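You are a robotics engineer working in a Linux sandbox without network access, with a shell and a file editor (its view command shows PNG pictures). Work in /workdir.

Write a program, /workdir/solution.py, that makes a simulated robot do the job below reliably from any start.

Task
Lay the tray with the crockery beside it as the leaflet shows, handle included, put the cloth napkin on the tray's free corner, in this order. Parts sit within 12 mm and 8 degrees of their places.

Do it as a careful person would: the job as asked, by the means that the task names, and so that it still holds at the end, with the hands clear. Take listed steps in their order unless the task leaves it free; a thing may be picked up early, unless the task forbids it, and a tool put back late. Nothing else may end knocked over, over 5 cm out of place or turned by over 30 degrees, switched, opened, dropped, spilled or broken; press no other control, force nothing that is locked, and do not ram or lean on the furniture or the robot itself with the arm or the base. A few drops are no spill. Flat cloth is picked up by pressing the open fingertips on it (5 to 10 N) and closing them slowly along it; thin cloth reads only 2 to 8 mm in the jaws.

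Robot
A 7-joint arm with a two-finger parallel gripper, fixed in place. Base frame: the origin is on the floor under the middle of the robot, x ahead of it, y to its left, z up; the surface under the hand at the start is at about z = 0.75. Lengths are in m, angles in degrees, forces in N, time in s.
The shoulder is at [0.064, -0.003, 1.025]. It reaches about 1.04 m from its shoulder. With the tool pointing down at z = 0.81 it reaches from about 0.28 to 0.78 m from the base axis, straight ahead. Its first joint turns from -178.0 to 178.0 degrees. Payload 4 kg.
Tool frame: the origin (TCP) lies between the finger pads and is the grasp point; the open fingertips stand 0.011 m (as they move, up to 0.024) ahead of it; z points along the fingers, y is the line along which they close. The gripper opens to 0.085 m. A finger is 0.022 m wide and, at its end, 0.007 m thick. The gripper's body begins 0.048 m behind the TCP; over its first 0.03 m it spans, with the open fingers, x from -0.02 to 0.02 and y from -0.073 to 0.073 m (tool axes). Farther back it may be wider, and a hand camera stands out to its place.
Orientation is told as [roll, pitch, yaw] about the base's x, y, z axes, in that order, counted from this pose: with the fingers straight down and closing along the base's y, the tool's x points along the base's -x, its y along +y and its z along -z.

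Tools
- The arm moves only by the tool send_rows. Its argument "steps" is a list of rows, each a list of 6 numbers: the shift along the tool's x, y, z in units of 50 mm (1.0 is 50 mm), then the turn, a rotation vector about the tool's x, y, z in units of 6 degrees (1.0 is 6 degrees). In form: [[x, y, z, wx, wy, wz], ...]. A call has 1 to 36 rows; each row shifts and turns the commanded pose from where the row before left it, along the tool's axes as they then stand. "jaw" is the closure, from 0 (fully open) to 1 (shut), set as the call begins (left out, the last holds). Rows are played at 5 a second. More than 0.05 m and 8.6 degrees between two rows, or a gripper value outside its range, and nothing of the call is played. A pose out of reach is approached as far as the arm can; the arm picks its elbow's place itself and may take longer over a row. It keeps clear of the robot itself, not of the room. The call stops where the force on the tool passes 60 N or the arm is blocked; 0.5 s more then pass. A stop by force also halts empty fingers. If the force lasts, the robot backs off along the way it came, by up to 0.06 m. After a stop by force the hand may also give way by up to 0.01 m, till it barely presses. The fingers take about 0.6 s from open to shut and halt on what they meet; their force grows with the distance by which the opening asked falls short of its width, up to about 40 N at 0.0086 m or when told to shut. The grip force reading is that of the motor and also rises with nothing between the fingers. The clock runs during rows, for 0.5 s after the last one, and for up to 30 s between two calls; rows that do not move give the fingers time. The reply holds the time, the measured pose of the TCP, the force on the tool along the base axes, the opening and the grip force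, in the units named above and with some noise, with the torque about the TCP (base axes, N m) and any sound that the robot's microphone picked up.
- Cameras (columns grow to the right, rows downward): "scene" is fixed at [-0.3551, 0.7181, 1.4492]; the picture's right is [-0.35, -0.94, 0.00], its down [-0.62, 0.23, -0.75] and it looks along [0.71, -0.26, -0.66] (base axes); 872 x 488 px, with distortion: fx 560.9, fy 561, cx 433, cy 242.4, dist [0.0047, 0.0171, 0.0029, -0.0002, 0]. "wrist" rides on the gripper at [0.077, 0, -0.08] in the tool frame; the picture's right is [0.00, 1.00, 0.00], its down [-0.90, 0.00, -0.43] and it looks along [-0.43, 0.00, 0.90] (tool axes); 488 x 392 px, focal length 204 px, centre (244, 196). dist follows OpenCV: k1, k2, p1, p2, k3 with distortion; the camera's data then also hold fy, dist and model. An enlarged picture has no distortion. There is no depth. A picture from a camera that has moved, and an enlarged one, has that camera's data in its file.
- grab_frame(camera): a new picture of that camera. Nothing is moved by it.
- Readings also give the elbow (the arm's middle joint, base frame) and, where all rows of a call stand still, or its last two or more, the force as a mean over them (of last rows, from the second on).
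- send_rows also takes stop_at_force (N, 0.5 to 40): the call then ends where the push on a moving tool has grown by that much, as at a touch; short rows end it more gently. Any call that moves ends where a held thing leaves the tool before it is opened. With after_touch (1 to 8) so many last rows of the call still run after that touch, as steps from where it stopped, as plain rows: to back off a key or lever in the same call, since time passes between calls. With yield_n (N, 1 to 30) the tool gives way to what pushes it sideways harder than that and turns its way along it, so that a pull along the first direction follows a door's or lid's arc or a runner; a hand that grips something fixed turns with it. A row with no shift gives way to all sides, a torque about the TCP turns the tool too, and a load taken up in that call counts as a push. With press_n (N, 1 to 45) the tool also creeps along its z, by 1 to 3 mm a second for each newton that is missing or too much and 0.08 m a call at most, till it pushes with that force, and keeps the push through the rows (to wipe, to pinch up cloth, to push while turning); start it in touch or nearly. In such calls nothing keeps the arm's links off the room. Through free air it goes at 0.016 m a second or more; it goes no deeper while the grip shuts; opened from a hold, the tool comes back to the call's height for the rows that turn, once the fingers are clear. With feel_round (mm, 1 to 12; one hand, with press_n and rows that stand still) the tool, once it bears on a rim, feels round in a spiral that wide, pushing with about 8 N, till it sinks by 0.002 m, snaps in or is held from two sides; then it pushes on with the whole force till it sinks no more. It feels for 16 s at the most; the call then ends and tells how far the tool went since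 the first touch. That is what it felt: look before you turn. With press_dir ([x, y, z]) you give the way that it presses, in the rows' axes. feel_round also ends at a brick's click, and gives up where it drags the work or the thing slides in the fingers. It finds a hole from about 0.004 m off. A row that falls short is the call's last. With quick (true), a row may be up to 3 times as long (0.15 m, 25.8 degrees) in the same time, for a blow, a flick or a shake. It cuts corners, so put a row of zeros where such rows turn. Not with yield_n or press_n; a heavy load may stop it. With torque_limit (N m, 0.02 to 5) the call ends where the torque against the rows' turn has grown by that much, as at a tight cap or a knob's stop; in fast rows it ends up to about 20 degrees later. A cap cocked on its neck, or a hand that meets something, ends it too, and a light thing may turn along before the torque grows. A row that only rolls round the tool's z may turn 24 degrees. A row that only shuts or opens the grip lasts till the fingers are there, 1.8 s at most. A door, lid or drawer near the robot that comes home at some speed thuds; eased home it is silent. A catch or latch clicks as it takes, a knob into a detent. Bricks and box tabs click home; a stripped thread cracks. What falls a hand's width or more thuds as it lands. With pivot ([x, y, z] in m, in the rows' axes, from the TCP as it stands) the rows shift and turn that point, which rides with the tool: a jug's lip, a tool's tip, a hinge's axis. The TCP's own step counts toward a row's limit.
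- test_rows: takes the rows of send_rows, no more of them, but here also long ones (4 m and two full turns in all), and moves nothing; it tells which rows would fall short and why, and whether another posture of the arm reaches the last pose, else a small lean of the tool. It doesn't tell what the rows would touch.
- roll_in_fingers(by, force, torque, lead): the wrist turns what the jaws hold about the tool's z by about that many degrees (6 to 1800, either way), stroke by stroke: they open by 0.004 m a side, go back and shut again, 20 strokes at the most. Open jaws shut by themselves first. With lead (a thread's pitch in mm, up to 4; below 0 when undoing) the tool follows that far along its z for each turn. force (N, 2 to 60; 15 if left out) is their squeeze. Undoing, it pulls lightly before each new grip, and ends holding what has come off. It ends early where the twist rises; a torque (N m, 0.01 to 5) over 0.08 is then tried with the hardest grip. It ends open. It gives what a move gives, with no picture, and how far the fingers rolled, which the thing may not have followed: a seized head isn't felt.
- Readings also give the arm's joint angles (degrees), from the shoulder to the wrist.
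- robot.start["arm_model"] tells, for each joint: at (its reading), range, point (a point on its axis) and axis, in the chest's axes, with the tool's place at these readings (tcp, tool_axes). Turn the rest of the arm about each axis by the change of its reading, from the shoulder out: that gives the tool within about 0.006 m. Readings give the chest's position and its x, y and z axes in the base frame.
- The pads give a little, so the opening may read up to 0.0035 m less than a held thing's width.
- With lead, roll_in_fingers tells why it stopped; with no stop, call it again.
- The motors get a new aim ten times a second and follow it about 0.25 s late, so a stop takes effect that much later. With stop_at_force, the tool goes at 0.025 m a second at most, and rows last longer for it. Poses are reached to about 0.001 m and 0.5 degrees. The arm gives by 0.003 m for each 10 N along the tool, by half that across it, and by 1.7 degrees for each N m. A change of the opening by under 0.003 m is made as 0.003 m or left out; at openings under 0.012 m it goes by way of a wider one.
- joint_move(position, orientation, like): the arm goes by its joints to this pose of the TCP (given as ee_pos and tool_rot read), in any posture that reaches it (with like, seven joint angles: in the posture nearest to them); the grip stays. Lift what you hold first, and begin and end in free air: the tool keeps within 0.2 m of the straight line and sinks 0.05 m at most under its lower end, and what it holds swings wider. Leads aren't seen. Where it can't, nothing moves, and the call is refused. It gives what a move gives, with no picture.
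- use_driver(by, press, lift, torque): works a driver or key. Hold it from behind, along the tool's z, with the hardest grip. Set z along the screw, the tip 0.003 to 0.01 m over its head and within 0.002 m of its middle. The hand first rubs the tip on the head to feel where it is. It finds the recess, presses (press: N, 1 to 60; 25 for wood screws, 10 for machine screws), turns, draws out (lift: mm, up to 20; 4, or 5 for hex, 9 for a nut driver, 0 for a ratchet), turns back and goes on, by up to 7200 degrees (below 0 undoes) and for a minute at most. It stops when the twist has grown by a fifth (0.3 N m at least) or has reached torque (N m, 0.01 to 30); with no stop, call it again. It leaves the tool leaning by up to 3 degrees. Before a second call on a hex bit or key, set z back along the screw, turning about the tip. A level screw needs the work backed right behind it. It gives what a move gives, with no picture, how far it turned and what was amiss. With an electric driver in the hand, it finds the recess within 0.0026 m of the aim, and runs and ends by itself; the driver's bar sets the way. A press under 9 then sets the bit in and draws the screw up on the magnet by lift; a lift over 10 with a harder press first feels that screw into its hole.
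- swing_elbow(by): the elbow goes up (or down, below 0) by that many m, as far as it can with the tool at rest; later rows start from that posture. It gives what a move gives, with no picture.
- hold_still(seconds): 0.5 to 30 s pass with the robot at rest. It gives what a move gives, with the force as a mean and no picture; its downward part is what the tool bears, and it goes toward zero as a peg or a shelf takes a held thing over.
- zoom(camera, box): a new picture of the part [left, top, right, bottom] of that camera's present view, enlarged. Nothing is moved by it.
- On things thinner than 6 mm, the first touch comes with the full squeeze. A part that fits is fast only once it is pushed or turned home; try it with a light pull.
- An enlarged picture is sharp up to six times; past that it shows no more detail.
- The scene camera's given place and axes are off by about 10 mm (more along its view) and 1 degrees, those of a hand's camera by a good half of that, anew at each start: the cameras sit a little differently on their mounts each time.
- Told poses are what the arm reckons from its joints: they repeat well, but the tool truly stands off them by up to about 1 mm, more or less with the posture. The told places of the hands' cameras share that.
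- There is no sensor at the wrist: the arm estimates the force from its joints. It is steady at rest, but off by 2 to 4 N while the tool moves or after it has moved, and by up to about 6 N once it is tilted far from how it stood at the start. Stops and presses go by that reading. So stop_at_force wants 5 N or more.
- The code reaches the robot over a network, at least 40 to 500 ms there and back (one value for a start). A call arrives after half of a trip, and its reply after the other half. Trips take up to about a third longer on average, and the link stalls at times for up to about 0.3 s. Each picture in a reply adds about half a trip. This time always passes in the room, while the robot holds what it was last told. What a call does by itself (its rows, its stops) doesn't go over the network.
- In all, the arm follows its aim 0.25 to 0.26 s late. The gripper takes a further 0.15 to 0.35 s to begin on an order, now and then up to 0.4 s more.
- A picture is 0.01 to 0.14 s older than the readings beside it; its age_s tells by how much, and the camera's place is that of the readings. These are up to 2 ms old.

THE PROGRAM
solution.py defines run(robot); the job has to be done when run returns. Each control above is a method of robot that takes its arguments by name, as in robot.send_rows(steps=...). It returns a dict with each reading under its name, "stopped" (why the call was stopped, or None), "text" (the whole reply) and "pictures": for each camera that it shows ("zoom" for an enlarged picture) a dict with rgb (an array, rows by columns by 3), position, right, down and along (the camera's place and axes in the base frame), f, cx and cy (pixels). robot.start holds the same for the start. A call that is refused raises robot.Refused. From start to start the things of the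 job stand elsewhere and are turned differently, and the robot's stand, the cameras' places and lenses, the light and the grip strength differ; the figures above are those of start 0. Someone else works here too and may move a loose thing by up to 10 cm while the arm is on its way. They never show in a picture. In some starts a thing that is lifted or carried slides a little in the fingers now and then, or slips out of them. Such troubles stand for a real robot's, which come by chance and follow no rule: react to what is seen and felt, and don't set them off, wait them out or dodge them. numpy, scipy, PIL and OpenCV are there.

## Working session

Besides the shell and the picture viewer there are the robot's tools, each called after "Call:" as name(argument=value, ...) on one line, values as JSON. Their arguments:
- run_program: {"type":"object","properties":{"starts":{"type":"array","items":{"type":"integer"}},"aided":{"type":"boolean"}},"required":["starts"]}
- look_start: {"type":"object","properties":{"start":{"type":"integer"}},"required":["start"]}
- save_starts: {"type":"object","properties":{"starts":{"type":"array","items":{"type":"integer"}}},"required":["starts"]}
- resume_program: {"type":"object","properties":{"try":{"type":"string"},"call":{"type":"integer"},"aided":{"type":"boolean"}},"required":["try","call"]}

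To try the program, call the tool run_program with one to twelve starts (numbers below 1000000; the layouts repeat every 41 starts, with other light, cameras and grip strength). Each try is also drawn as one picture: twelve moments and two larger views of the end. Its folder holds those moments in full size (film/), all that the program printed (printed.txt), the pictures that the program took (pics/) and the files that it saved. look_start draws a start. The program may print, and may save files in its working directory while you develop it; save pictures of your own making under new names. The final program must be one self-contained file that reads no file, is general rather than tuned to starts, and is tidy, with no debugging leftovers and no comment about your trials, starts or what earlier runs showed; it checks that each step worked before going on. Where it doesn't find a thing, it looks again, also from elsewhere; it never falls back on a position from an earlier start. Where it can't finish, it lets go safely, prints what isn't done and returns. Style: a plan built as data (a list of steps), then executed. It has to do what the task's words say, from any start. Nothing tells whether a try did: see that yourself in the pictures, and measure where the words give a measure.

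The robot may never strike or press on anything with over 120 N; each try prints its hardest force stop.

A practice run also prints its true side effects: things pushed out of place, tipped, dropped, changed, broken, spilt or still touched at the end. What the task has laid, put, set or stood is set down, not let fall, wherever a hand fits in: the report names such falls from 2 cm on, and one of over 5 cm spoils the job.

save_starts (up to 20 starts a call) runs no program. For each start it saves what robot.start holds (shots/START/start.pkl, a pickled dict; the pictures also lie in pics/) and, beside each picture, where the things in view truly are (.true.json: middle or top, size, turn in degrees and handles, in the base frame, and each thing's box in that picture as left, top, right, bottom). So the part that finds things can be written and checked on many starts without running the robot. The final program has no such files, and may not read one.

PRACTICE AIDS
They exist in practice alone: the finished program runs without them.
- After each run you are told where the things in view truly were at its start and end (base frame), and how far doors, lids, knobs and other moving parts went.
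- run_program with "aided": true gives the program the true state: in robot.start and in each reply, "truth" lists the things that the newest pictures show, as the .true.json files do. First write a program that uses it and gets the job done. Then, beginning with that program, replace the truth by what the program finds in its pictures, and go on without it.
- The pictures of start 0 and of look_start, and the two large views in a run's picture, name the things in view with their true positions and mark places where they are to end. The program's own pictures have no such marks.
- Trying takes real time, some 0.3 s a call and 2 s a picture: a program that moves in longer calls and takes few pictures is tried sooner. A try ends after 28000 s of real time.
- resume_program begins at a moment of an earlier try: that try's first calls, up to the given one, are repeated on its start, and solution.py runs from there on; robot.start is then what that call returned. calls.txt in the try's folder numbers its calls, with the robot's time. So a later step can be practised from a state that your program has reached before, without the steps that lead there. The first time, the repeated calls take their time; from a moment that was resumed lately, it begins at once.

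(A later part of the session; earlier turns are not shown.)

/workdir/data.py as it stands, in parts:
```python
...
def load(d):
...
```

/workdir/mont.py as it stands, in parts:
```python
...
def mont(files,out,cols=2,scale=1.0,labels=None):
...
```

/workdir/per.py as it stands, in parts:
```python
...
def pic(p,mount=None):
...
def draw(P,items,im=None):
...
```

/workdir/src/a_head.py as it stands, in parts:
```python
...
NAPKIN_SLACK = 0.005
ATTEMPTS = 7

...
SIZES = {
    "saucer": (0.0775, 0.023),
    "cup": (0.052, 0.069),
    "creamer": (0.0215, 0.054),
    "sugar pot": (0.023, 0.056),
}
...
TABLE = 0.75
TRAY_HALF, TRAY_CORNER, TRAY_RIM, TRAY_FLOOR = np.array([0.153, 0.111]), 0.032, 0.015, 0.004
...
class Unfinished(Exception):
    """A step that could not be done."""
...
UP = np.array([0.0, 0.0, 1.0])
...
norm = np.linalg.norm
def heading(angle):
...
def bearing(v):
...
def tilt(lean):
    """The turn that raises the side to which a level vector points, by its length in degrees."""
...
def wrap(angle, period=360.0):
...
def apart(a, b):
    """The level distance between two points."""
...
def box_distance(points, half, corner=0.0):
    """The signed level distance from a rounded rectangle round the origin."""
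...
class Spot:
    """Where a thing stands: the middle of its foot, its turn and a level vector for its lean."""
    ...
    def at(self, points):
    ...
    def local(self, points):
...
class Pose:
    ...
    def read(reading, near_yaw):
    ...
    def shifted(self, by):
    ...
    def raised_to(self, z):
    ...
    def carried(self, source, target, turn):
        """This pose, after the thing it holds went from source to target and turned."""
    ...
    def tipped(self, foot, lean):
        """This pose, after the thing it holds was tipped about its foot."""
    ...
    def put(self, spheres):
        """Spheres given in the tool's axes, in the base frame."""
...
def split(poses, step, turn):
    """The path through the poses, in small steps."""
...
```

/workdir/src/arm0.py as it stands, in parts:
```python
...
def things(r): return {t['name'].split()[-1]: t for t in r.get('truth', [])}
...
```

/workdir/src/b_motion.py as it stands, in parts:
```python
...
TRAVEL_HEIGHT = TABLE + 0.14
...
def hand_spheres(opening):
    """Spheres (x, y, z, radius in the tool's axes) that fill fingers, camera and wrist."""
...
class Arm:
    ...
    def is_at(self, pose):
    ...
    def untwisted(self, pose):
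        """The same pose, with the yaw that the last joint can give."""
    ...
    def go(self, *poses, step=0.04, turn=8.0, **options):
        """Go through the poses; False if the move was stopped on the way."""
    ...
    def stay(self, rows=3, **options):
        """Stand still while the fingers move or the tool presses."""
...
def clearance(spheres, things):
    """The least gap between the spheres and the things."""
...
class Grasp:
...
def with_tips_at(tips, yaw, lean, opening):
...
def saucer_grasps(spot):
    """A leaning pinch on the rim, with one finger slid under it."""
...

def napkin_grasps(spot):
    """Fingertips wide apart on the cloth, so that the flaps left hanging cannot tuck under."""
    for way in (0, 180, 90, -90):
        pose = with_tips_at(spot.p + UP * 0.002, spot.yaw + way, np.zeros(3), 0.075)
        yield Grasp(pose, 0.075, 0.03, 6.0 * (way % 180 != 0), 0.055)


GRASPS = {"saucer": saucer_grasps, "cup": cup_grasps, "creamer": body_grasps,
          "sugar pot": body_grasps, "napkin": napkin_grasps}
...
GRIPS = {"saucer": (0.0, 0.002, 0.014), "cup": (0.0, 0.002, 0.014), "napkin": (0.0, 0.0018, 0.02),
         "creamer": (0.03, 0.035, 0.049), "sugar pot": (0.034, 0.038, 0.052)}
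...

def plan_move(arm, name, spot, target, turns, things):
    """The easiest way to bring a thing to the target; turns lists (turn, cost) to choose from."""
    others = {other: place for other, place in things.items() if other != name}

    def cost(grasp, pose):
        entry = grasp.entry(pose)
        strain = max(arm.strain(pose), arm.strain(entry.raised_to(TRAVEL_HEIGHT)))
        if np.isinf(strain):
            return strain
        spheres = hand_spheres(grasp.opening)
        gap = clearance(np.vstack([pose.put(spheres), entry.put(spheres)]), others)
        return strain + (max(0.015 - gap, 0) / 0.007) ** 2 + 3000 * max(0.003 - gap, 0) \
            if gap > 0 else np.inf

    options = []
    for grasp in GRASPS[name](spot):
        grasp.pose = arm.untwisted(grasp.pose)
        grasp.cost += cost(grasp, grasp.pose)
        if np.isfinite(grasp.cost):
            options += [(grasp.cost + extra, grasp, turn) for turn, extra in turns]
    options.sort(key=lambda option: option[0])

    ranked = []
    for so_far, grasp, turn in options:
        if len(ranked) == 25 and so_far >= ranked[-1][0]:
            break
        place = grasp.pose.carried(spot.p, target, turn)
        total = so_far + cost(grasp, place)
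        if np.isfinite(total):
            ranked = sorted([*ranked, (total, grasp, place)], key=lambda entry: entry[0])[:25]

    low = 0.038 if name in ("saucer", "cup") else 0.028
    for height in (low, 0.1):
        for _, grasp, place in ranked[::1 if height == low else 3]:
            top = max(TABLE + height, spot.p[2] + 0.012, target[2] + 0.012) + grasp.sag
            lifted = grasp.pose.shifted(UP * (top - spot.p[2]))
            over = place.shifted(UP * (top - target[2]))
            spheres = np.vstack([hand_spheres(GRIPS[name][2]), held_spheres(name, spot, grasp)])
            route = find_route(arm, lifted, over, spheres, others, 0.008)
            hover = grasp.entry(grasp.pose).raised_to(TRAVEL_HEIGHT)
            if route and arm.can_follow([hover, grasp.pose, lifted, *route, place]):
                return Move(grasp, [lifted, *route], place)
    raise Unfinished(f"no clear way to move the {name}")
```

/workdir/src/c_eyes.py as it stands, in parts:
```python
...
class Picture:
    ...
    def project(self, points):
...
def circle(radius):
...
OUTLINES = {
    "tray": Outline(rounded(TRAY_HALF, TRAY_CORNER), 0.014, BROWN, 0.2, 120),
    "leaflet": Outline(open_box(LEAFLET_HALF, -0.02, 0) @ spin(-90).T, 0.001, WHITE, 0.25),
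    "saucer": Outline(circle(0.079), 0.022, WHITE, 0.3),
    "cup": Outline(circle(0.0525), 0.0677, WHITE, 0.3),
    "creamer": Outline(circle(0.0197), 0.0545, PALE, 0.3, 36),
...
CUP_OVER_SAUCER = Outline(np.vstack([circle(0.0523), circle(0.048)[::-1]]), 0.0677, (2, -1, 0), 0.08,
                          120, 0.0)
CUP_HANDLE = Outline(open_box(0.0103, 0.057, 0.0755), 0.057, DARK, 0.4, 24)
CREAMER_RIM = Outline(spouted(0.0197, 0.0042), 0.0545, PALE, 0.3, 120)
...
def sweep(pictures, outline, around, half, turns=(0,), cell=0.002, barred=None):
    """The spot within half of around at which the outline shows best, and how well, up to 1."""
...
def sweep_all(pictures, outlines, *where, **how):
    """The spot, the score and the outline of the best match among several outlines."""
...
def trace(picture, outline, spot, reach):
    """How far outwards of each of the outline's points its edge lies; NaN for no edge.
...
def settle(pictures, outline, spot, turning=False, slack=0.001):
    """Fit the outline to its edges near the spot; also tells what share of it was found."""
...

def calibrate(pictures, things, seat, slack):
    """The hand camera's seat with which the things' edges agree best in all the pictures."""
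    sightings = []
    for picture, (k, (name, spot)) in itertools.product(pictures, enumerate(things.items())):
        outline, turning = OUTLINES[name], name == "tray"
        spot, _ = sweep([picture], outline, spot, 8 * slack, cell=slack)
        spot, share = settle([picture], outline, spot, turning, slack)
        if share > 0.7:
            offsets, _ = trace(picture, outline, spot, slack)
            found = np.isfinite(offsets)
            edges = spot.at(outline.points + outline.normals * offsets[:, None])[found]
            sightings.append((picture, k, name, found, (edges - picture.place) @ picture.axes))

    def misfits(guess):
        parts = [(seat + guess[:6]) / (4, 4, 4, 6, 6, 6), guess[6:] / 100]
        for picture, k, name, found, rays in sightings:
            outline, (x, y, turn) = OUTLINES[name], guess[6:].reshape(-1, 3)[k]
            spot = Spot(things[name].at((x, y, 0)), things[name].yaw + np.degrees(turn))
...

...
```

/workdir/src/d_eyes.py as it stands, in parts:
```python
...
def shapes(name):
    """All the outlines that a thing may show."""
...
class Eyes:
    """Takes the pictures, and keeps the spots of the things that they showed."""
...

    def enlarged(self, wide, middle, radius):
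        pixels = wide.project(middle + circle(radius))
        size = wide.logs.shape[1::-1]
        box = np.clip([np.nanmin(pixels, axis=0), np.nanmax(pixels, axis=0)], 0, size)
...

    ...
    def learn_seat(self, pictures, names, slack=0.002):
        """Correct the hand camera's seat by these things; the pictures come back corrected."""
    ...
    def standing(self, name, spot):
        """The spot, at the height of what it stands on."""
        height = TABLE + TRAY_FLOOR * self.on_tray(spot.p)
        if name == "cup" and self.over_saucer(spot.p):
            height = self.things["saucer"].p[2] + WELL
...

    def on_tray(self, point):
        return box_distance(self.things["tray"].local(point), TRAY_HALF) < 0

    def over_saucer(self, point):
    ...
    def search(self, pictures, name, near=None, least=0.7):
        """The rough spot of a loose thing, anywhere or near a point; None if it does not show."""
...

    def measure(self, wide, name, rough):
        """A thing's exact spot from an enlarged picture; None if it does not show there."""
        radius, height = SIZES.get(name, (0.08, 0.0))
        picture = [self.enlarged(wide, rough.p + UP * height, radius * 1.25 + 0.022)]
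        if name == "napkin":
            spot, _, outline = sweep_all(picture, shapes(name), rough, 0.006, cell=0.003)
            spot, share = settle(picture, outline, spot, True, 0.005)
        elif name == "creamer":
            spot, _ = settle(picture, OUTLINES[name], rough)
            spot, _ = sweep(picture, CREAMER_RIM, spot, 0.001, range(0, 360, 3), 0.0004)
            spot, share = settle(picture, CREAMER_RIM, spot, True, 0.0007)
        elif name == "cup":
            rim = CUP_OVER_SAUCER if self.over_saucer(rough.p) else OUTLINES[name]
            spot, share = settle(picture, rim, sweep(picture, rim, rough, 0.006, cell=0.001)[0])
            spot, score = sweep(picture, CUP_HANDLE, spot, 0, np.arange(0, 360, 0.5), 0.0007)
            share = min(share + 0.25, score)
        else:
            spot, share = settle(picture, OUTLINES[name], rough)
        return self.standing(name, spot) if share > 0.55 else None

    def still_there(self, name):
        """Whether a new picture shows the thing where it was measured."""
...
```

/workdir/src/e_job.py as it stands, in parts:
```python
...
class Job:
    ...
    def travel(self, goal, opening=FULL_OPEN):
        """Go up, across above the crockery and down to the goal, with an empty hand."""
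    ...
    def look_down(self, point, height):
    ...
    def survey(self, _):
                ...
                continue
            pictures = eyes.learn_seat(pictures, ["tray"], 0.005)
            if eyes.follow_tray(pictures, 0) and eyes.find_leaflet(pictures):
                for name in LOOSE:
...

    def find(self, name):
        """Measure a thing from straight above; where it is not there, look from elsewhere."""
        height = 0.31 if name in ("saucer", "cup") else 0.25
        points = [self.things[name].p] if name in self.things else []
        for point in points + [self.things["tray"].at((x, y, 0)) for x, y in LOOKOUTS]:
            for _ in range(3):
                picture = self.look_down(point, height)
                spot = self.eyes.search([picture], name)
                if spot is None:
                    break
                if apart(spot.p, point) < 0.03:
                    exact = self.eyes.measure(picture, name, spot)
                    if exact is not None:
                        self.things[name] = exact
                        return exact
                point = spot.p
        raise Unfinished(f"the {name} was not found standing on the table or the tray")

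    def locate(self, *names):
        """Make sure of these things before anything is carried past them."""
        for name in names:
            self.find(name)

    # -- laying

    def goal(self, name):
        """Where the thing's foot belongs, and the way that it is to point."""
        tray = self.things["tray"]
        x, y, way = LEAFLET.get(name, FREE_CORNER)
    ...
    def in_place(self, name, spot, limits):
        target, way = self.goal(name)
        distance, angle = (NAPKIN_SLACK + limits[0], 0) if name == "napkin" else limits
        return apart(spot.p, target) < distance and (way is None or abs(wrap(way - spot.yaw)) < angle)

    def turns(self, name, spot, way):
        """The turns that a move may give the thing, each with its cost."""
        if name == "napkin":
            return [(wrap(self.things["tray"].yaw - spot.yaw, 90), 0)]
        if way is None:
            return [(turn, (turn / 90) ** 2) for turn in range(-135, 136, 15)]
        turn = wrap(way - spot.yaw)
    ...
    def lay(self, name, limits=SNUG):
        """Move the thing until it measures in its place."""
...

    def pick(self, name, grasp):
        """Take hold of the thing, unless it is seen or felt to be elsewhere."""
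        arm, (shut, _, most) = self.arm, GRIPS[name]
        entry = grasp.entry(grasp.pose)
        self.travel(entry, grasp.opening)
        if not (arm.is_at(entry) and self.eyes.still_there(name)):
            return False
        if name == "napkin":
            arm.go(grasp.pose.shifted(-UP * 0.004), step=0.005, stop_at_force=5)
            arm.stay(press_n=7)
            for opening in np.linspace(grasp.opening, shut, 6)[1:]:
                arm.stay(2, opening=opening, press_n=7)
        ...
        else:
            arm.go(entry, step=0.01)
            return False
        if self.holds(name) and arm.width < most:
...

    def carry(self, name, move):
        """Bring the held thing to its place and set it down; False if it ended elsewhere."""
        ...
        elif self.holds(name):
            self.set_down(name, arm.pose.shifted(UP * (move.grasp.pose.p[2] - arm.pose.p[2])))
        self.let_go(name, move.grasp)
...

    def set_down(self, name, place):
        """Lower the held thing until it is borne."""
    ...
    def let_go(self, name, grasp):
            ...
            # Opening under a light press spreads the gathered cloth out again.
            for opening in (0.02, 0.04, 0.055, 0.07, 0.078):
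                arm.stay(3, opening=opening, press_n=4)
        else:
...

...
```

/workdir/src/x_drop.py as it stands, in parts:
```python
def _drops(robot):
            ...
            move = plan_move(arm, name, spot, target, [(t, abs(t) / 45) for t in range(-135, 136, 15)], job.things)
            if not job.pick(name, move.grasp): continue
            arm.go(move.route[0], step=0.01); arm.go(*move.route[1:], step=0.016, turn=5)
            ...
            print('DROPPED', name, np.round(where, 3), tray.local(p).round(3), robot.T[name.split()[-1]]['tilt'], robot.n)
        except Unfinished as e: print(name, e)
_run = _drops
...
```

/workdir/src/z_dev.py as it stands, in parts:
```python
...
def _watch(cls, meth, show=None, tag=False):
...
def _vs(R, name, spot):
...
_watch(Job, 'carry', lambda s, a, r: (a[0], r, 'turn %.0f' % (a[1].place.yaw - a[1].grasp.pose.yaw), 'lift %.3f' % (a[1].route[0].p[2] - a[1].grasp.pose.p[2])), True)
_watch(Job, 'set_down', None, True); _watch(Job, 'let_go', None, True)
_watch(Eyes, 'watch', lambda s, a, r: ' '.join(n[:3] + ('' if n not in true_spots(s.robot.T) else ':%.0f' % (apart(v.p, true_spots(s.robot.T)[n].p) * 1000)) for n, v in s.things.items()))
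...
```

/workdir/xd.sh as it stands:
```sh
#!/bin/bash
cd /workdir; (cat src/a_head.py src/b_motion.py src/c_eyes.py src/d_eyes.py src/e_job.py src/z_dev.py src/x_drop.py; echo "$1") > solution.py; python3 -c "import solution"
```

View /workdir/tmp/a.png

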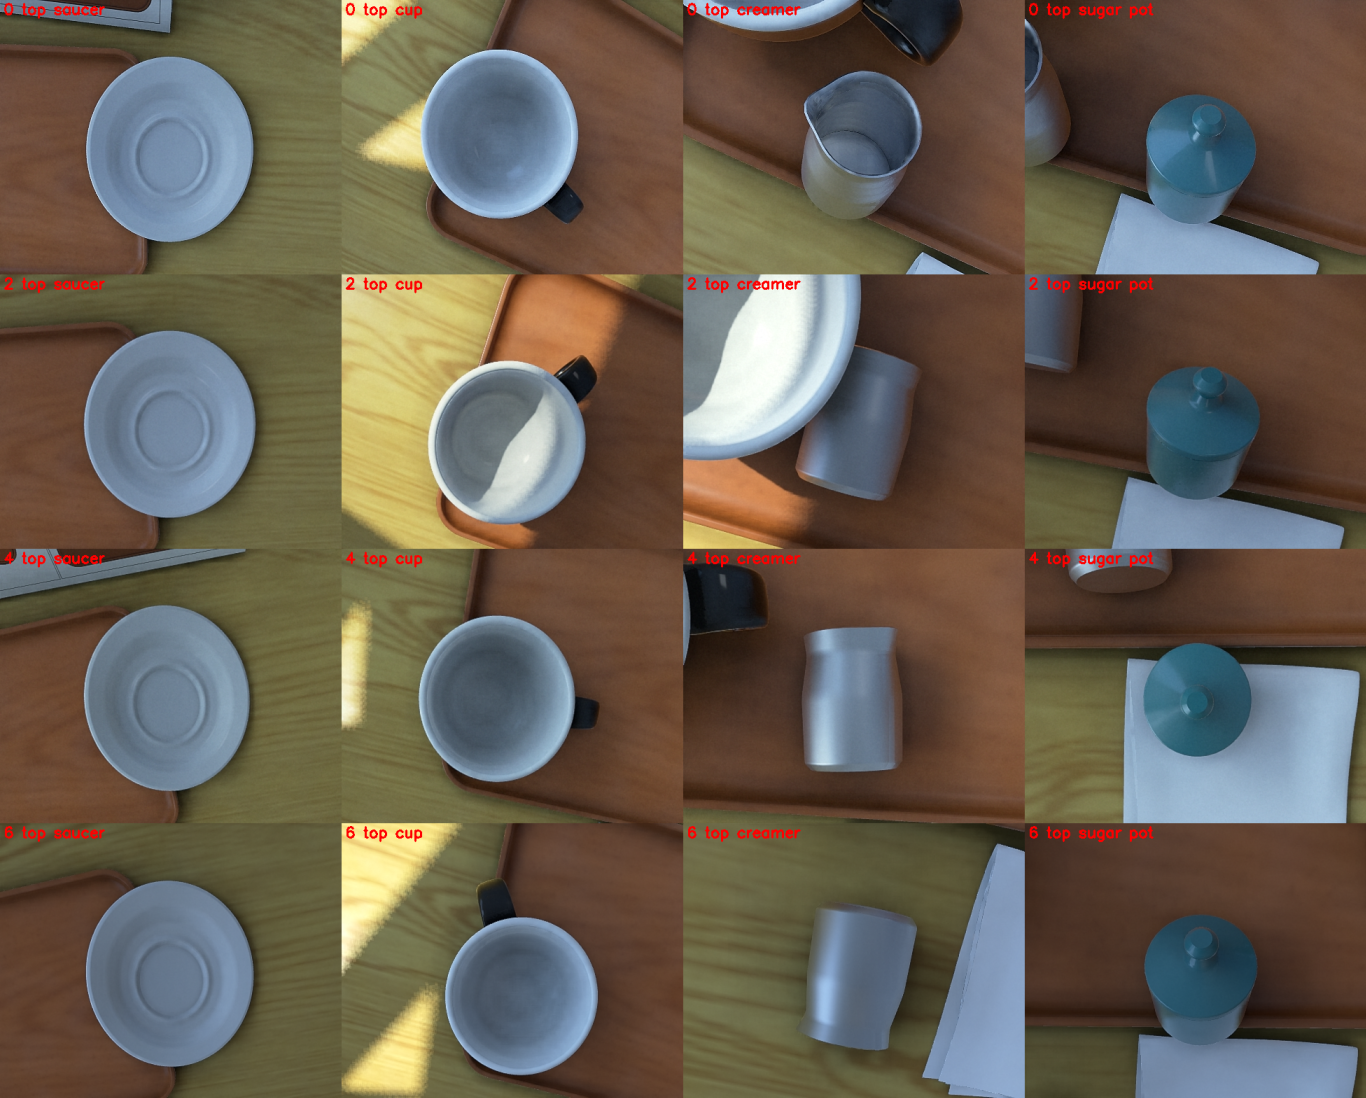

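```bash
cd /workdir && python3 - <<'E'
def sub(f, a, b):
    s = open(f).read(); assert s.count(a) == 1, (f, a, s.count(a)); open(f, 'w').write(s.replace(a, b))
C='src/c_eyes.py'
sub(C,'''def calibrate(''','''def perch(pictures, outline, spot):
    """Fit a round rim's height and lean too, from several sides; also tells the share found."""
    def unpacked(guess):
        lean = np.r_[np.degrees(guess[3:]), 0]
        return Spot(guess[:3] - tilt(lean) @ UP * outline.height, spot.yaw, lean)

    def misfits(guess):
        frame, parts = unpacked(guess), []
        for picture, edges, radii in sightings:
            place, rays = frame.local(picture.place), (edges - picture.place) @ frame.axes
            parts.append(apart(place + rays * (outline.height - place[2]) / rays[:, 2:], 0) - radii)
        return np.concatenate(parts)

    guess = np.r_[spot.p + UP * outline.height, 0, 0]
    for reach in (0.008, 0.005, 0.003, 0.002, 0.002):
        sightings = []
        for picture in pictures:
            offsets, _ = trace(picture, outline, unpacked(guess), reach)
            found = np.isfinite(offsets)
            edges = unpacked(guess).at(outline.points + outline.normals * offsets[:, None])
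            sightings.append((picture, edges[found], apart(outline.points[found], 0)))
        if len(misfits(guess)) < len(outline.points):
            return spot, 0.0
        guess = least_squares(misfits, guess, loss="cauchy", f_scale=reach / 4, x_scale="jac").x
    share = np.sum(np.abs(misfits(guess)) < 0.001) / len(pictures) / len(outline.points)
    return unpacked(guess), share


def calibrate(''')
E
sed -i 's/P=e.learn_seat(P,\[.tray.\],0.005); ok=e.follow_tray(P,0)/P=e.learn_seat(P,["tray"],0.009); P=e.learn_seat(P,["tray"],0.004); ok=e.follow_tray(P,0)/' t32.py; python3 t32.py | cut -c1-150
cat > t33.py <<'E'
from per import *
import glob
ims=[];labs=[]
for d in sys.argv[1:]:
    L=data.load('runs/'+d)
    for name in SIZES:
        G=[p for p in L if p['tag'] in('top '+name,'side '+name)][-8:]
        if len(G)<8: continue
        t=G[-1]['truth'][name.split()[-1]]
        if t['tilt']>60: continue
        e=Eyes(None,None); e.seat=G[0]['seat']; e.things={k:Spot(*v) for k,v in G[0]['things'].items()}
        wide=pic(G[0],e.seat); Z=[pic(p,e.seat) for p in G if p['zoom']]
        rough=e.search([wide],name,least=0.0)
        sc=sweep([wide],OUTLINES[name],rough,0.004)[1]
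        e.enlarged=lambda *a: Z[0]
        lev=e.measure(wide,name,rough)
        t0=time.time()
        rough=Spot(np.r_[rough.p[:2],TABLE+0.008],rough.yaw)
        o=CUP_OVER_SAUCER if name=='cup' and e.over_saucer(rough.p) else OUTLINES[name]
        s,share=perch(Z,o,rough)
        s3,share3=perch([Z[0],Z[1],Z[3]],o,rough)
        mid=s.at((0,0,SIZES[name][1]/2))+(s.axes[:,0]*0.0145 if name=='cup' else 0)
        print(d,name.ljust(9),'search %.2f'%sc,'level',lev is not None,'| true tilt',t['tilt'],'est %.1f (%.1f)'%(norm(s.lean),norm(s3.lean)),'way %.0f (%.0f)'%(wrap(bearing(s.lean)-e.things['tray'].yaw),wrap(bearing(s3.lean)-e.things['tray'].yaw)),'share %.2f'%share,'mid err',((mid-t['centre'])*1000).round(1),'foot z %.3f (%.3f)'%(s.p[2],s3.p[2]),'%.1fs'%(time.time()-t0))
        if t['tilt']>3:
            for z in Z[1::2]: ims.append(draw(z,[(o,s)])); labs.append(d[4:]+name)
mont(ims,'tmp/a.png',cols=7,scale=0.5,labels=labs)
E
python3 t33.py 021_start{0,2,4,6,7}
```

```text
017_start1  | T  1.7 -0.4  0.1 [ 3  4 -19.] | T  1.7 -0.3  0.1 [ 2  4 -19.] | T  1.6 -0.4  0.1 [ 3  4 -19.]
017_start13 | T -0.0 -0.4 -0.2 [-5 -2 6.] | T -0.0 -0.4 -0.2 [-5 -2 6.] | T -0.0 -0.4 -0.2 [-5 -2 6.]
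017_start3  | T  0.9 -1.1 -0.1 [2 6 6.] | T  0.9 -1.1 -0.2 [2 6 6.] | T  0.9 -1.1 -0.1 [2 7 6.]
017_start8  | T  1.7 -0.8  0.0 [-5 1 1.] | T  1.8 -0.8 -0.0 [-5 1 1.] | T  1.7 -0.8  0.0 [-5 1 1.]
020_start14 | T  0.2 -0.3 -0.1 [-6 7 -8.] | T  0.2 -0.3 -0.1 [-6 7 -8.] | T  0.2 -0.3 -0.0 [-6 7 -8.]
020_start22 | T -1.6 -0.5 -0.3 [4 0 0.] | T -1.6 -0.5 -0.3 [ 4 -0 0.] | T -1.6 -0.5 -0.3 [4 0 0.]
020_start28 | T -0.3 -1.0 -0.2 [ 2 5 -8.] | T -0.3 -1.1 -0.3 [ 3 5 -8.] | T -0.3 -1.1 -0.3 [ 2 4 -8.]
020_start40 | T  1.3 -2.0 -0.0 [5 4 9.] | T  1.4 -2.0 -0.0 [5 4 9.] | T  1.3 -2.0 -0.0 [5 4 8.]
020_start8  | T  1.9 -0.7 -0.1 [-5 1 1.] | T  1.9 -0.8 -0.1 [-4 1 1.] | T  1.9 -0.8 -0.1 [-4 1 1.]
020_start9  | T  1.7 -2.0 -0.1 [-8 8 -6.] | T  1.7 -2.0 -0.2 [-8 8 -6.] | T  1.7 -2.0 -0.1 [-8 8 -6.]
021_start0  | T  1.1 -1.2  0.0 [-3 2 10.] | T  1.1 -1.2  0.0 [-3 2 10.] | T  1.1 -1.2  0.0 [-3 2 10.]
021_start2  | T  1.4 -3.1 -0.6 [ 0 -3 -12.] | T  1.4 -3.0 -0.6 [ -0 -3 -12.] | T  1.4 -3.0 -0.5 [ -1 -3 -12.]
021_start4  | T -1.4 -1.4 -0.1 [ -2  6 -13.] | T -1.4 -1.4 -0.2 [ -2  6 -13.] | T -1.4 -1.4 -0.1 [ -2  5 -13.]
021_start5  | T  1.0 -0.8  0.1 [-2 -3 5.] | T  1.0 -0.8  0.0 [-2 -3 5.] | T  1.0 -0.8  0.0 [-2 -4 5.]
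021_start6  | T  0.7 -1.6 -0.7 [ 1 2 -5.] | T  0.7 -1.6 -0.7 [ 0 2 -5.] | T  0.7 -1.6 -0.7 [ 1 2 -5.]
021_start7  | T  0.2 -1.9  0.0 [-0 2 -8.] | T  0.2 -1.9 -0.1 [ 1 3 -8.] | T  0.2 -1.9 -0.1 [ 1 2 -8.]
021_start0 saucer    search 0.98 level False | true tilt 16 est 15.7 (15.6) way 180 (180) share 0.95 mid err [ 0.3 -0.6  0.9] foot z 0.760 (0.760) 0.1s
021_start0 cup       search 1.00 level True | true tilt 0 est 0.4 (0.5) way -93 (-89) share 0.92 mid err [ 1.  -1.1  0.4] foot z 0.754 (0.754) 0.1s
021_start0 creamer   search 0.94 level False | true tilt 23 est 22.9 (23.5) way -91 (-91) share 0.81 mid err [-0.6 -0.5  2.3] foot z 0.763 (0.764) 0.1s
021_start0 sugar pot search 0.87 level True | true tilt 31 est 30.5 (30.2) way -91 (-91) share 0.85 mid err [-1.1 -2.9 -1.2] foot z 0.762 (0.762) 0.1s
021_start2 saucer    search 0.94 level False | true tilt 17 est 16.8 (16.8) way 179 (180) share 1.00 mid err [-0.6 -1.6  3.4] foot z 0.763 (0.763) 0.0s
021_start2 cup       search 1.00 level True | true tilt 13 est 12.8 (12.6) way -175 (-175) share 1.00 mid err [ 0.6 -1.4  3.3] foot z 0.762 (0.762) 0.1s
021_start2 sugar pot search 0.82 level False | true tilt 43 est 39.7 (41.2) way -89 (-92) share 0.62 mid err [-2.  -3.8  1.6] foot z 0.766 (0.768) 0.1s
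021_start4 saucer    search 0.96 level False | true tilt 21 est 20.9 (20.8) way -179 (-179) share 1.00 mid err [-1.7  0.6 -0.2] foot z 0.762 (0.762) 0.0s
021_start4 cup       search 1.00 level False | true tilt 13 est 12.4 (12.2) way 179 (177) share 1.00 mid err [-2.  -0.5 -0.5] foot z 0.759 (0.759) 0.1s
021_start4 sugar pot search 0.99 level True | true tilt 1 est 0.9 (0.4) way 105 (154) share 0.98 mid err [-1.4 -0.2 -2.1] foot z 0.750 (0.750) 0.1s
021_start6 saucer    search 0.97 level False | true tilt 19 est 18.6 (18.5) way 180 (180) share 0.98 mid err [-0.3 -1.4  0.9] foot z 0.762 (0.762) 0.0s
021_start6 cup       search 1.00 level True | true tilt 0 est 0.2 (0.7) way 178 (126) share 1.00 mid err [-0.3 -1.9  0.8] foot z 0.754 (0.754) 0.0s
021_start6 sugar pot search 0.95 level True | true tilt 29 est 28.2 (28.0) way -92 (-92) share 0.89 mid err [-1.7 -3.1 -1.3] foot z 0.761 (0.761) 0.0s
021_start7 saucer    search 0.98 level True | true tilt 14 est 14.3 (14.3) way 180 (180) share 1.00 mid err [-1.  -1.6  2.5] foot z 0.760 (0.760) 0.0s
021_start7 cup       search 1.00 level True | true tilt 17 est 16.3 (16.2) way -179 (-179) share 1.00 mid err [-0.5 -1.7  0.6] foot z 0.762 (0.762) 0.0s
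021_start7 creamer   search 0.97 level False | true tilt 23 est 23.5 (24.0) way -90 (-91) share 0.87 mid err [-0.1 -1.5  2.9] foot z 0.764 (0.765) 0.1s
```

```bash
cd /workdir && python3 - <<'E'
def sub(f, a, b):
    s = open(f).read(); assert s.count(a) == 1, (f, a, s.count(a)); open(f, 'w').write(s.replace(a, b))
sub('src/a_head.py','ATTEMPTS = 7','ATTEMPTS = 9')
B='src/b_motion.py'
sub(B,'''def napkin_grasps(spot):
    """Fingertips wide apart on the cloth, so that the flaps left hanging cannot tuck under."""
    for way in (0, 180, 90, -90):
        pose = with_tips_at(spot.p + UP * 0.002, spot.yaw + way, np.zeros(3), 0.075)
        yield Grasp(pose, 0.075, 0.03, 6.0 * (way % 180 != 0), 0.055)
''','''def napkin_grasps(spot, openings=(0.075, 0.045)):
    """Fingertips on the cloth, best wide apart: then the flaps left hanging cannot tuck under."""
    places = [np.zeros(3), *heading(np.arange(0, 360, 90)) * 0.022]
    for opening, way, place in itertools.product(openings, (0, 180, 90, -90), places):
        pose = with_tips_at(spot.at(place + UP * 0.002), spot.yaw + way, np.zeros(3), opening)
        cost = 6 * (way % 180 != 0) + 12 * (opening < 0.07) + 15 * place.any()
        yield Grasp(pose, opening, 0.03, cost, 0.055)
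''')
sub(B,'''def plan_move(arm, name, spot, target, turns, things):
    """The easiest way to bring a thing to the target; turns lists (turn, cost) to choose from."""
    others = {other: place for other, place in things.items() if other != name}

    def cost(grasp, pose):
        entry = grasp.entry(pose)
        strain = max(arm.strain(pose), arm.strain(entry.raised_to(TRAVEL_HEIGHT)))
        if np.isinf(strain):
            return strain
        spheres = hand_spheres(grasp.opening)
        gap = clearance(np.vstack([pose.put(spheres), entry.put(spheres)]), others)
        return strain + (max(0.015 - gap, 0) / 0.007) ** 2 + 3000 * max(0.003 - gap, 0) \\
            if gap > 0 else np.inf

    options = []
    for grasp in GRASPS[name](spot):
        grasp.pose = arm.untwisted(grasp.pose)
        grasp.cost += cost(grasp, grasp.pose)
        if np.isfinite(grasp.cost):
            options += [(grasp.cost + extra, grasp, turn) for turn, extra in turns]
    options.sort(key=lambda option: option[0])

    ranked = []
    for so_far, grasp, turn in options:
        if len(ranked) == 25 and so_far >= ranked[-1][0]:
            break
        place = grasp.pose.carried(spot.p, target, turn)
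        total = so_far + cost(grasp, place)
        if np.isfinite(total):
            ranked = sorted([*ranked, (total, grasp, place)], key=lambda entry: entry[0])[:25]

    low = 0.038 if name in ("saucer", "cup") else 0.028
    for height in (low, 0.1):
        for _, grasp, place in ranked[::1 if height == low else 3]:
            top = max(TABLE + height, spot.p[2] + 0.012, target[2] + 0.012) + grasp.sag
            lifted = grasp.pose.shifted(UP * (top - spot.p[2]))
''','''def plan_move(arm, name, grasps, target, turns, things):
    """The easiest way to bring a thing to the target; turns lists (turn, cost) to choose from."""
    spot = things[name]
    others = {other: place for other, place in things.items() if other != name}

    def cost(grasp, pose, foot):
        entry = grasp.entry(pose)
        strain = max(arm.strain(pose), arm.strain(entry.raised_to(TRAVEL_HEIGHT)))
        if np.isinf(strain):
            return strain
        spheres = hand_spheres(grasp.opening)
        spheres = np.vstack([pose.put(spheres), entry.put(spheres)])
        gap = clearance(spheres, others)
        if gap <= 0 or np.min(spheres[:, 2] - spheres[:, 3]) < foot[2] - 0.002:
            return np.inf
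        return strain + (max(0.015 - gap, 0) / 0.007) ** 2 + 3000 * max(0.003 - gap, 0)

    def upright(grasp):
        return grasp.pose.tipped(spot.p, -spot.lean)

    options = []
    for grasp in grasps:
        grasp.pose = arm.untwisted(grasp.pose.tipped(spot.p, spot.lean))
        grasp.cost += cost(grasp, grasp.pose, spot.p)
        if np.isfinite(grasp.cost):
            options += [(grasp.cost + extra, grasp, turn) for turn, extra in turns]
    options.sort(key=lambda option: option[0])

    ranked = []
    for so_far, grasp, turn in options:
        if len(ranked) == 25 and so_far >= ranked[-1][0]:
            break
        place = upright(grasp).carried(spot.p, target, turn)
        total = so_far + cost(grasp, place, target)
        if np.isfinite(total):
            ranked = sorted([*ranked, (total, grasp, place)], key=lambda entry: entry[0])[:25]

    low = 0.038 if name in ("saucer", "cup") else 0.028
    for height in (low, 0.1):
        for _, grasp, place in ranked[::1 if height == low else 3]:
            top = max(TABLE + height, spot.p[2] + 0.015, target[2] + 0.012) + grasp.sag
            lifted = upright(grasp).shifted(UP * (top - spot.p[2]))
''')
D='src/d_eyes.py'
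sub(D,'''    def enlarged(self, wide, middle, radius):
        pixels = wide.project(middle + circle(radius))
''','''    def enlarged(self, wide, name, spot):
        radius, height = SIZES.get(name, (0.08, 0.0))
        pixels = wide.project(spot.at(circle(radius * 1.25 + 0.022) + UP * height))
''')
sub(D,'''        """The spot, at the height of what it stands on."""
        height = TABLE + TRAY_FLOOR * self.on_tray(spot.p)
''','''        """The spot, at the height of what it stands on if it stands level."""
        if spot.lean.any():
            return spot
        height = TABLE + TRAY_FLOOR * self.on_tray(spot.p)
''')
sub(D,'''    def on_tray(self, point):
        return box_distance(self.things["tray"].local(point), TRAY_HALF) < 0
''','''    def on_tray(self, point, margin=0.0):
        return box_distance(self.things["tray"].local(point), TRAY_HALF) < margin
''')
sub(D,'''    def measure(self, wide, name, rough):
        """A thing's exact spot from an enlarged picture; None if it does not show there."""
        radius, height = SIZES.get(name, (0.08, 0.0))
        picture = [self.enlarged(wide, rough.p + UP * height, radius * 1.25 + 0.022)]
        if name == "napkin":
            spot, _, outline = sweep_all(picture, shapes(name), rough, 0.006, cell=0.003)
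            spot, share = settle(picture, outline, spot, True, 0.005)
        elif name == "creamer":
            spot, _ = settle(picture, OUTLINES[name], rough)
            spot, _ = sweep(picture, CREAMER_RIM, spot, 0.001, range(0, 360, 3), 0.0004)
            spot, share = settle(picture, CREAMER_RIM, spot, True, 0.0007)
        elif name == "cup":
            rim = CUP_OVER_SAUCER if self.over_saucer(rough.p) else OUTLINES[name]
            spot, share = settle(picture, rim, sweep(picture, rim, rough, 0.006, cell=0.001)[0])
            spot, score = sweep(picture, CUP_HANDLE, spot, 0, np.arange(0, 360, 0.5), 0.0007)
            share = min(share + 0.25, score)
        else:
            spot, share = settle(picture, OUTLINES[name], rough)
        return self.standing(name, spot) if share > 0.55 else None
''','''    def measure(self, pictures, name, rough):
        """A thing's exact spot from enlarged pictures, with its lean if there are several.

        The first picture is from straight above. None if the thing does not show there.
        """
        rim = CUP_OVER_SAUCER if name == "cup" and self.over_saucer(rough.p) else OUTLINES[name]
        if len(pictures) > 1:
            spot, share = perch(pictures, rim, Spot(rough.p + UP * 0.006, rough.yaw))
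            rough = spot if share > 0.5 and norm(spot.lean) > 4 else rough
        above = pictures[:1]
        if name == "napkin":
            spot, _, outline = sweep_all(above, shapes(name), rough, 0.012, cell=0.003)
            spot, share = settle(above, outline, spot, True, 0.005)
        elif name == "creamer":
            spot, _ = settle(above, rim, rough)
            spot, _ = sweep(above, CREAMER_RIM, spot, 0.001, range(0, 360, 3), 0.0004)
            spot, share = settle(above, CREAMER_RIM, spot, True, 0.0007)
        elif name == "cup":
            spot, share = settle(above, rim, sweep(above, rim, rough, 0.006, cell=0.001)[0])
            spot, score = sweep(above, CUP_HANDLE, spot, 0, np.arange(0, 360, 0.5), 0.0007)
            share = min(share + 0.25, score)
        else:
            spot, share = settle(above, rim, rough)
        return self.standing(name, spot) if share > 0.55 else None
''')
J='src/e_job.py'
sub(J,'''            pictures = eyes.learn_seat(pictures, ["tray"], 0.005)
''','''            for slack in (0.009, 0.004):
                pictures = eyes.learn_seat(pictures, ["tray"], slack)
''')
sub(J,'''                picture = self.look_down(point, height)
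                spot = self.eyes.search([picture], name)
                if spot is None:
                    break
                if apart(spot.p, point) < 0.03:
                    exact = self.eyes.measure(picture, name, spot)
                    if exact is not None:
                        self.things[name] = exact
                        return exact
                point = spot.p
        raise Unfinished(f"the {name} was not found standing on the table or the tray")
''','''                picture = self.look_down(point, height)
                spot = eyes.search([picture], name)
                if spot is None:
                    break
                if apart(spot.p, point) < 0.03:
                    exact = eyes.measure([eyes.enlarged(picture, name, spot)], name, spot)
                    if exact is None and name in SIZES:
                        exact = self.look_round(name, spot)
                    if exact is not None:
                        self.things[name] = exact
                        return exact
                point = spot.p
        raise Unfinished(f"the {name} was not found standing on the table or the tray")

    def look_round(self, name, rough):
        """Measure a piece of crockery from three places, since it may rest aslant on a rim."""
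        pictures = []
        for side in (0, -0.06, 0.06):
            wide = self.look_down(rough.p + heading(bearing(rough.p) + 90) * side, 0.28)
            pictures.append(self.eyes.enlarged(wide, name, rough))
        return self.eyes.measure(pictures, name, rough)
''')
sub(J,'''        height = 0.31 if name in ("saucer", "cup") else 0.25
''','''        eyes, height = self.eyes, 0.31 if name in ("saucer", "cup") else 0.25
''')
sub(J,'''        return apart(spot.p, target) < distance and (way is None or abs(wrap(way - spot.yaw)) < angle)
''','''        turned = way is not None and abs(wrap(way - spot.yaw)) > angle
        return apart(spot.p, target) < distance and not turned and not spot.lean.any()
''')
sub(J,'''            target, way = self.goal(name)
            move = plan_move(self.arm, name, spot, target, self.turns(name, spot, way), self.things)
            if self.pick(name, move.grasp):
                if self.carry(name, move):
                    self.things[name] = Spot(target, spot.yaw + move.place.yaw - move.grasp.pose.yaw)
                else:
                    shift = (self.arm.pose.p - move.grasp.pose.p) * (1, 1, 0)
                    self.things[name] = Spot(spot.p + shift, spot.yaw)
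        raise Unfinished(f"the {name} is not in its place")
''','''            if name in SIZES and self.eyes.on_tray(spot.p, SIZES[name][0]) and not spot.lean.any():
                self.things[name] = self.look_round(name, spot) or spot
            self.bring(name)
        raise Unfinished(f"the {name} is not in its place")

    def bring(self, name):
        """Try once to bring the thing to its place, and note where it should be then."""
        arm, spot, (target, way) = self.arm, self.things[name], self.goal(name)
        sliding = name == "napkin" and apart(spot.p, target) < 0.03
        grasps = napkin_grasps(spot, (0.04,)) if sliding else GRASPS[name](spot)
        move = plan_move(arm, name, grasps, target, self.turns(name, spot, way), self.things)
        if not self.approach(name, move.grasp):
            return
        if sliding:
            self.slide(move)
        elif not self.pick(name, move.grasp):
            return
        elif not self.carry(name, move):
            target = spot.p + (arm.pose.p - move.grasp.entry(move.grasp.pose).p) * (1, 1, 0)
        self.things[name] = Spot(target, spot.yaw + arm.pose.yaw - move.grasp.pose.yaw)
''')
sub(J,'''    def pick(self, name, grasp):
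        """Take hold of the thing, unless it is seen or felt to be elsewhere."""
        arm, (shut, _, most) = self.arm, GRIPS[name]
        entry = grasp.entry(grasp.pose)
        self.travel(entry, grasp.opening)
        if not (arm.is_at(entry) and self.eyes.still_there(name)):
            return False
        if name == "napkin":
            arm.go(grasp.pose.shifted(-UP * 0.004), step=0.005, stop_at_force=5)
            arm.stay(press_n=7)
''','''    def approach(self, name, grasp):
        """Bring the open fingers before the thing; False if it is seen to be gone."""
        entry = grasp.entry(grasp.pose)
        self.travel(entry, grasp.opening)
        return self.arm.is_at(entry) and self.eyes.still_there(name)

    def press_cloth(self, grasp, force):
        self.arm.go(grasp.pose.shifted(-UP * 0.004), step=0.005, stop_at_force=5)
        self.arm.stay(press_n=force)

    def slide(self, move):
        """Shift the napkin under the fingertips, which does not gather it."""
        arm = self.arm
        self.press_cloth(move.grasp, 5)
        there = move.place.shifted(UP * (arm.pose.p[2] - move.place.p[2]))
        arm.go(there, step=0.003, turn=2, press_n=5)
        arm.go(move.grasp.entry(arm.pose), step=0.01)

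    def pick(self, name, grasp):
        """Take hold of the thing; False if it is felt not to be between the fingers."""
        arm, (shut, _, most) = self.arm, GRIPS[name]
        if name == "napkin":
            self.press_cloth(grasp, 7)
''')
sub(J,'''            arm.go(entry, step=0.01)
            return False''','''            arm.go(grasp.entry(grasp.pose), step=0.01)
            return False''')
sub(J,'''            self.set_down(name, arm.pose.shifted(UP * (move.grasp.pose.p[2] - arm.pose.p[2])))''','''            level = min(move.grasp.pose.p[2], move.place.p[2])
            self.set_down(name, arm.pose.shifted(UP * (level - arm.pose.p[2])))''')
sub(J,'''            for opening in (0.02, 0.04, 0.055, 0.07, 0.078):
''','''            for opening in np.linspace(0.02, grasp.opening + 0.003, 5):
''')
Z='src/z_dev.py'
sub(Z,'''_watch(Job, 'set_down', None, True);''','''_watch(Job, 'approach', None, True); _watch(Job, 'look_round', lambda s, a, r: a[0] + ' ' + _vs(s.arm.robot, a[0], r) + ('' if r is None else ' lean %s' % r.lean.round().tolist()), True); _watch(Job, 'slide', lambda s, a, r: '')
_watch(Job, 'set_down', None, True);''')
X='src/x_drop.py'
sub(X,'''plan_move(arm, name, spot, target,''','''plan_move(arm, name, GRASPS[name](spot), target,''')
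sub(X,'''if not job.pick(name, move.grasp): continue''','''if not (job.approach(name, move.grasp) and job.pick(name, move.grasp)): continue''')
s=open(X).read(); a=s.index("            height = 0.31"); b=s.index("        except Unfinished")
s=s[:a]+'''            job.look_down(target, 0.3); t = robot.T[name.split()[-1]]; p = np.array(t['centre'])
            print('DROPPED', name, np.round(where, 3), tray.local(p).round(3), t.get('tilt'), t.get('lies_open'), robot.n)
            if t.get('tilt', 0) > 60: continue
            job.lay(name); t = robot.T[name.split()[-1]]
            print('   laid', tray.local(np.array(t['centre'])).round(3), t.get('yaw'), t.get('tilt'), t.get('lies_open'), robot.n)
'''+s[b:]
open(X,'w').write(s)
E
cat >> src/x_drop.py <<'E'
def mixed(rng):
    u = rng.uniform
    cup = (-0.149 + u(-0.025, 0.0), u(-0.04, 0.0), 0.016) if u() < 0 else (*(heading(u(120, 270))[:2] * u(0.015, 0.06) + (-0.0575, 0)), 0.026)
    return [('saucer', (0.149 + u(-0.05, 0.02), u(-0.01, 0.03), 0.016)), ('cup', cup),
            ('creamer', (0.04, -0.107 + u(0.01, 0.018), 0.012)), ('sugar pot', (0.149 - u(0.004, 0.016), -0.02, 0.012)), ('napkin', (u(0.07, 0.1), u(-0.13, -0.04), 0.004))]
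E
sed -i 's/rng = np.random.default_rng(.*/rng = np.random.default_rng(int(robot.start["pictures"]["scene"]["rgb"].sum()))/' src/x_drop.py
./xd.sh "DROPS = mixed"; python3 - <<'E'
from per import *
s=Spot(np.array([.5,.3,.75]))
for f in (saucer_grasps,cup_grasps,body_grasps,napkin_grasps):
    lo=[(lambda q:np.min(q[:,2]-q[:,3]))(g.pose.put(hand_spheres(g.opening)))-.75 for g in f(s)]
    print(f.__name__,len(lo),np.round([min(lo),max(lo)],4))
g=next(saucer_grasps(s)); t=g.pose.tipped(s.p,np.array([10,5,0.])).tipped(s.p,-np.array([10,5,0.])); print(g.pose,t)
E
```

```text
saucer_grasps 144 [0.0021 0.0021]
cup_grasps 266 [0.0423 0.0436]
body_grasps 504 [0.0133 0.0201]
napkin_grasps 40 [0.0012 0.0012]
Pose(p=array([0.41780303, 0.3       , 0.77950176]), yaw=-90, lean=array([56.,  0.,  0.])) Pose(p=array([0.41780303, 0.3       , 0.77950176]), yaw=np.float64(-90.0), lean=array([ 5.60000000e+01, -1.57231468e-15,  0.00000000e+00]))
```

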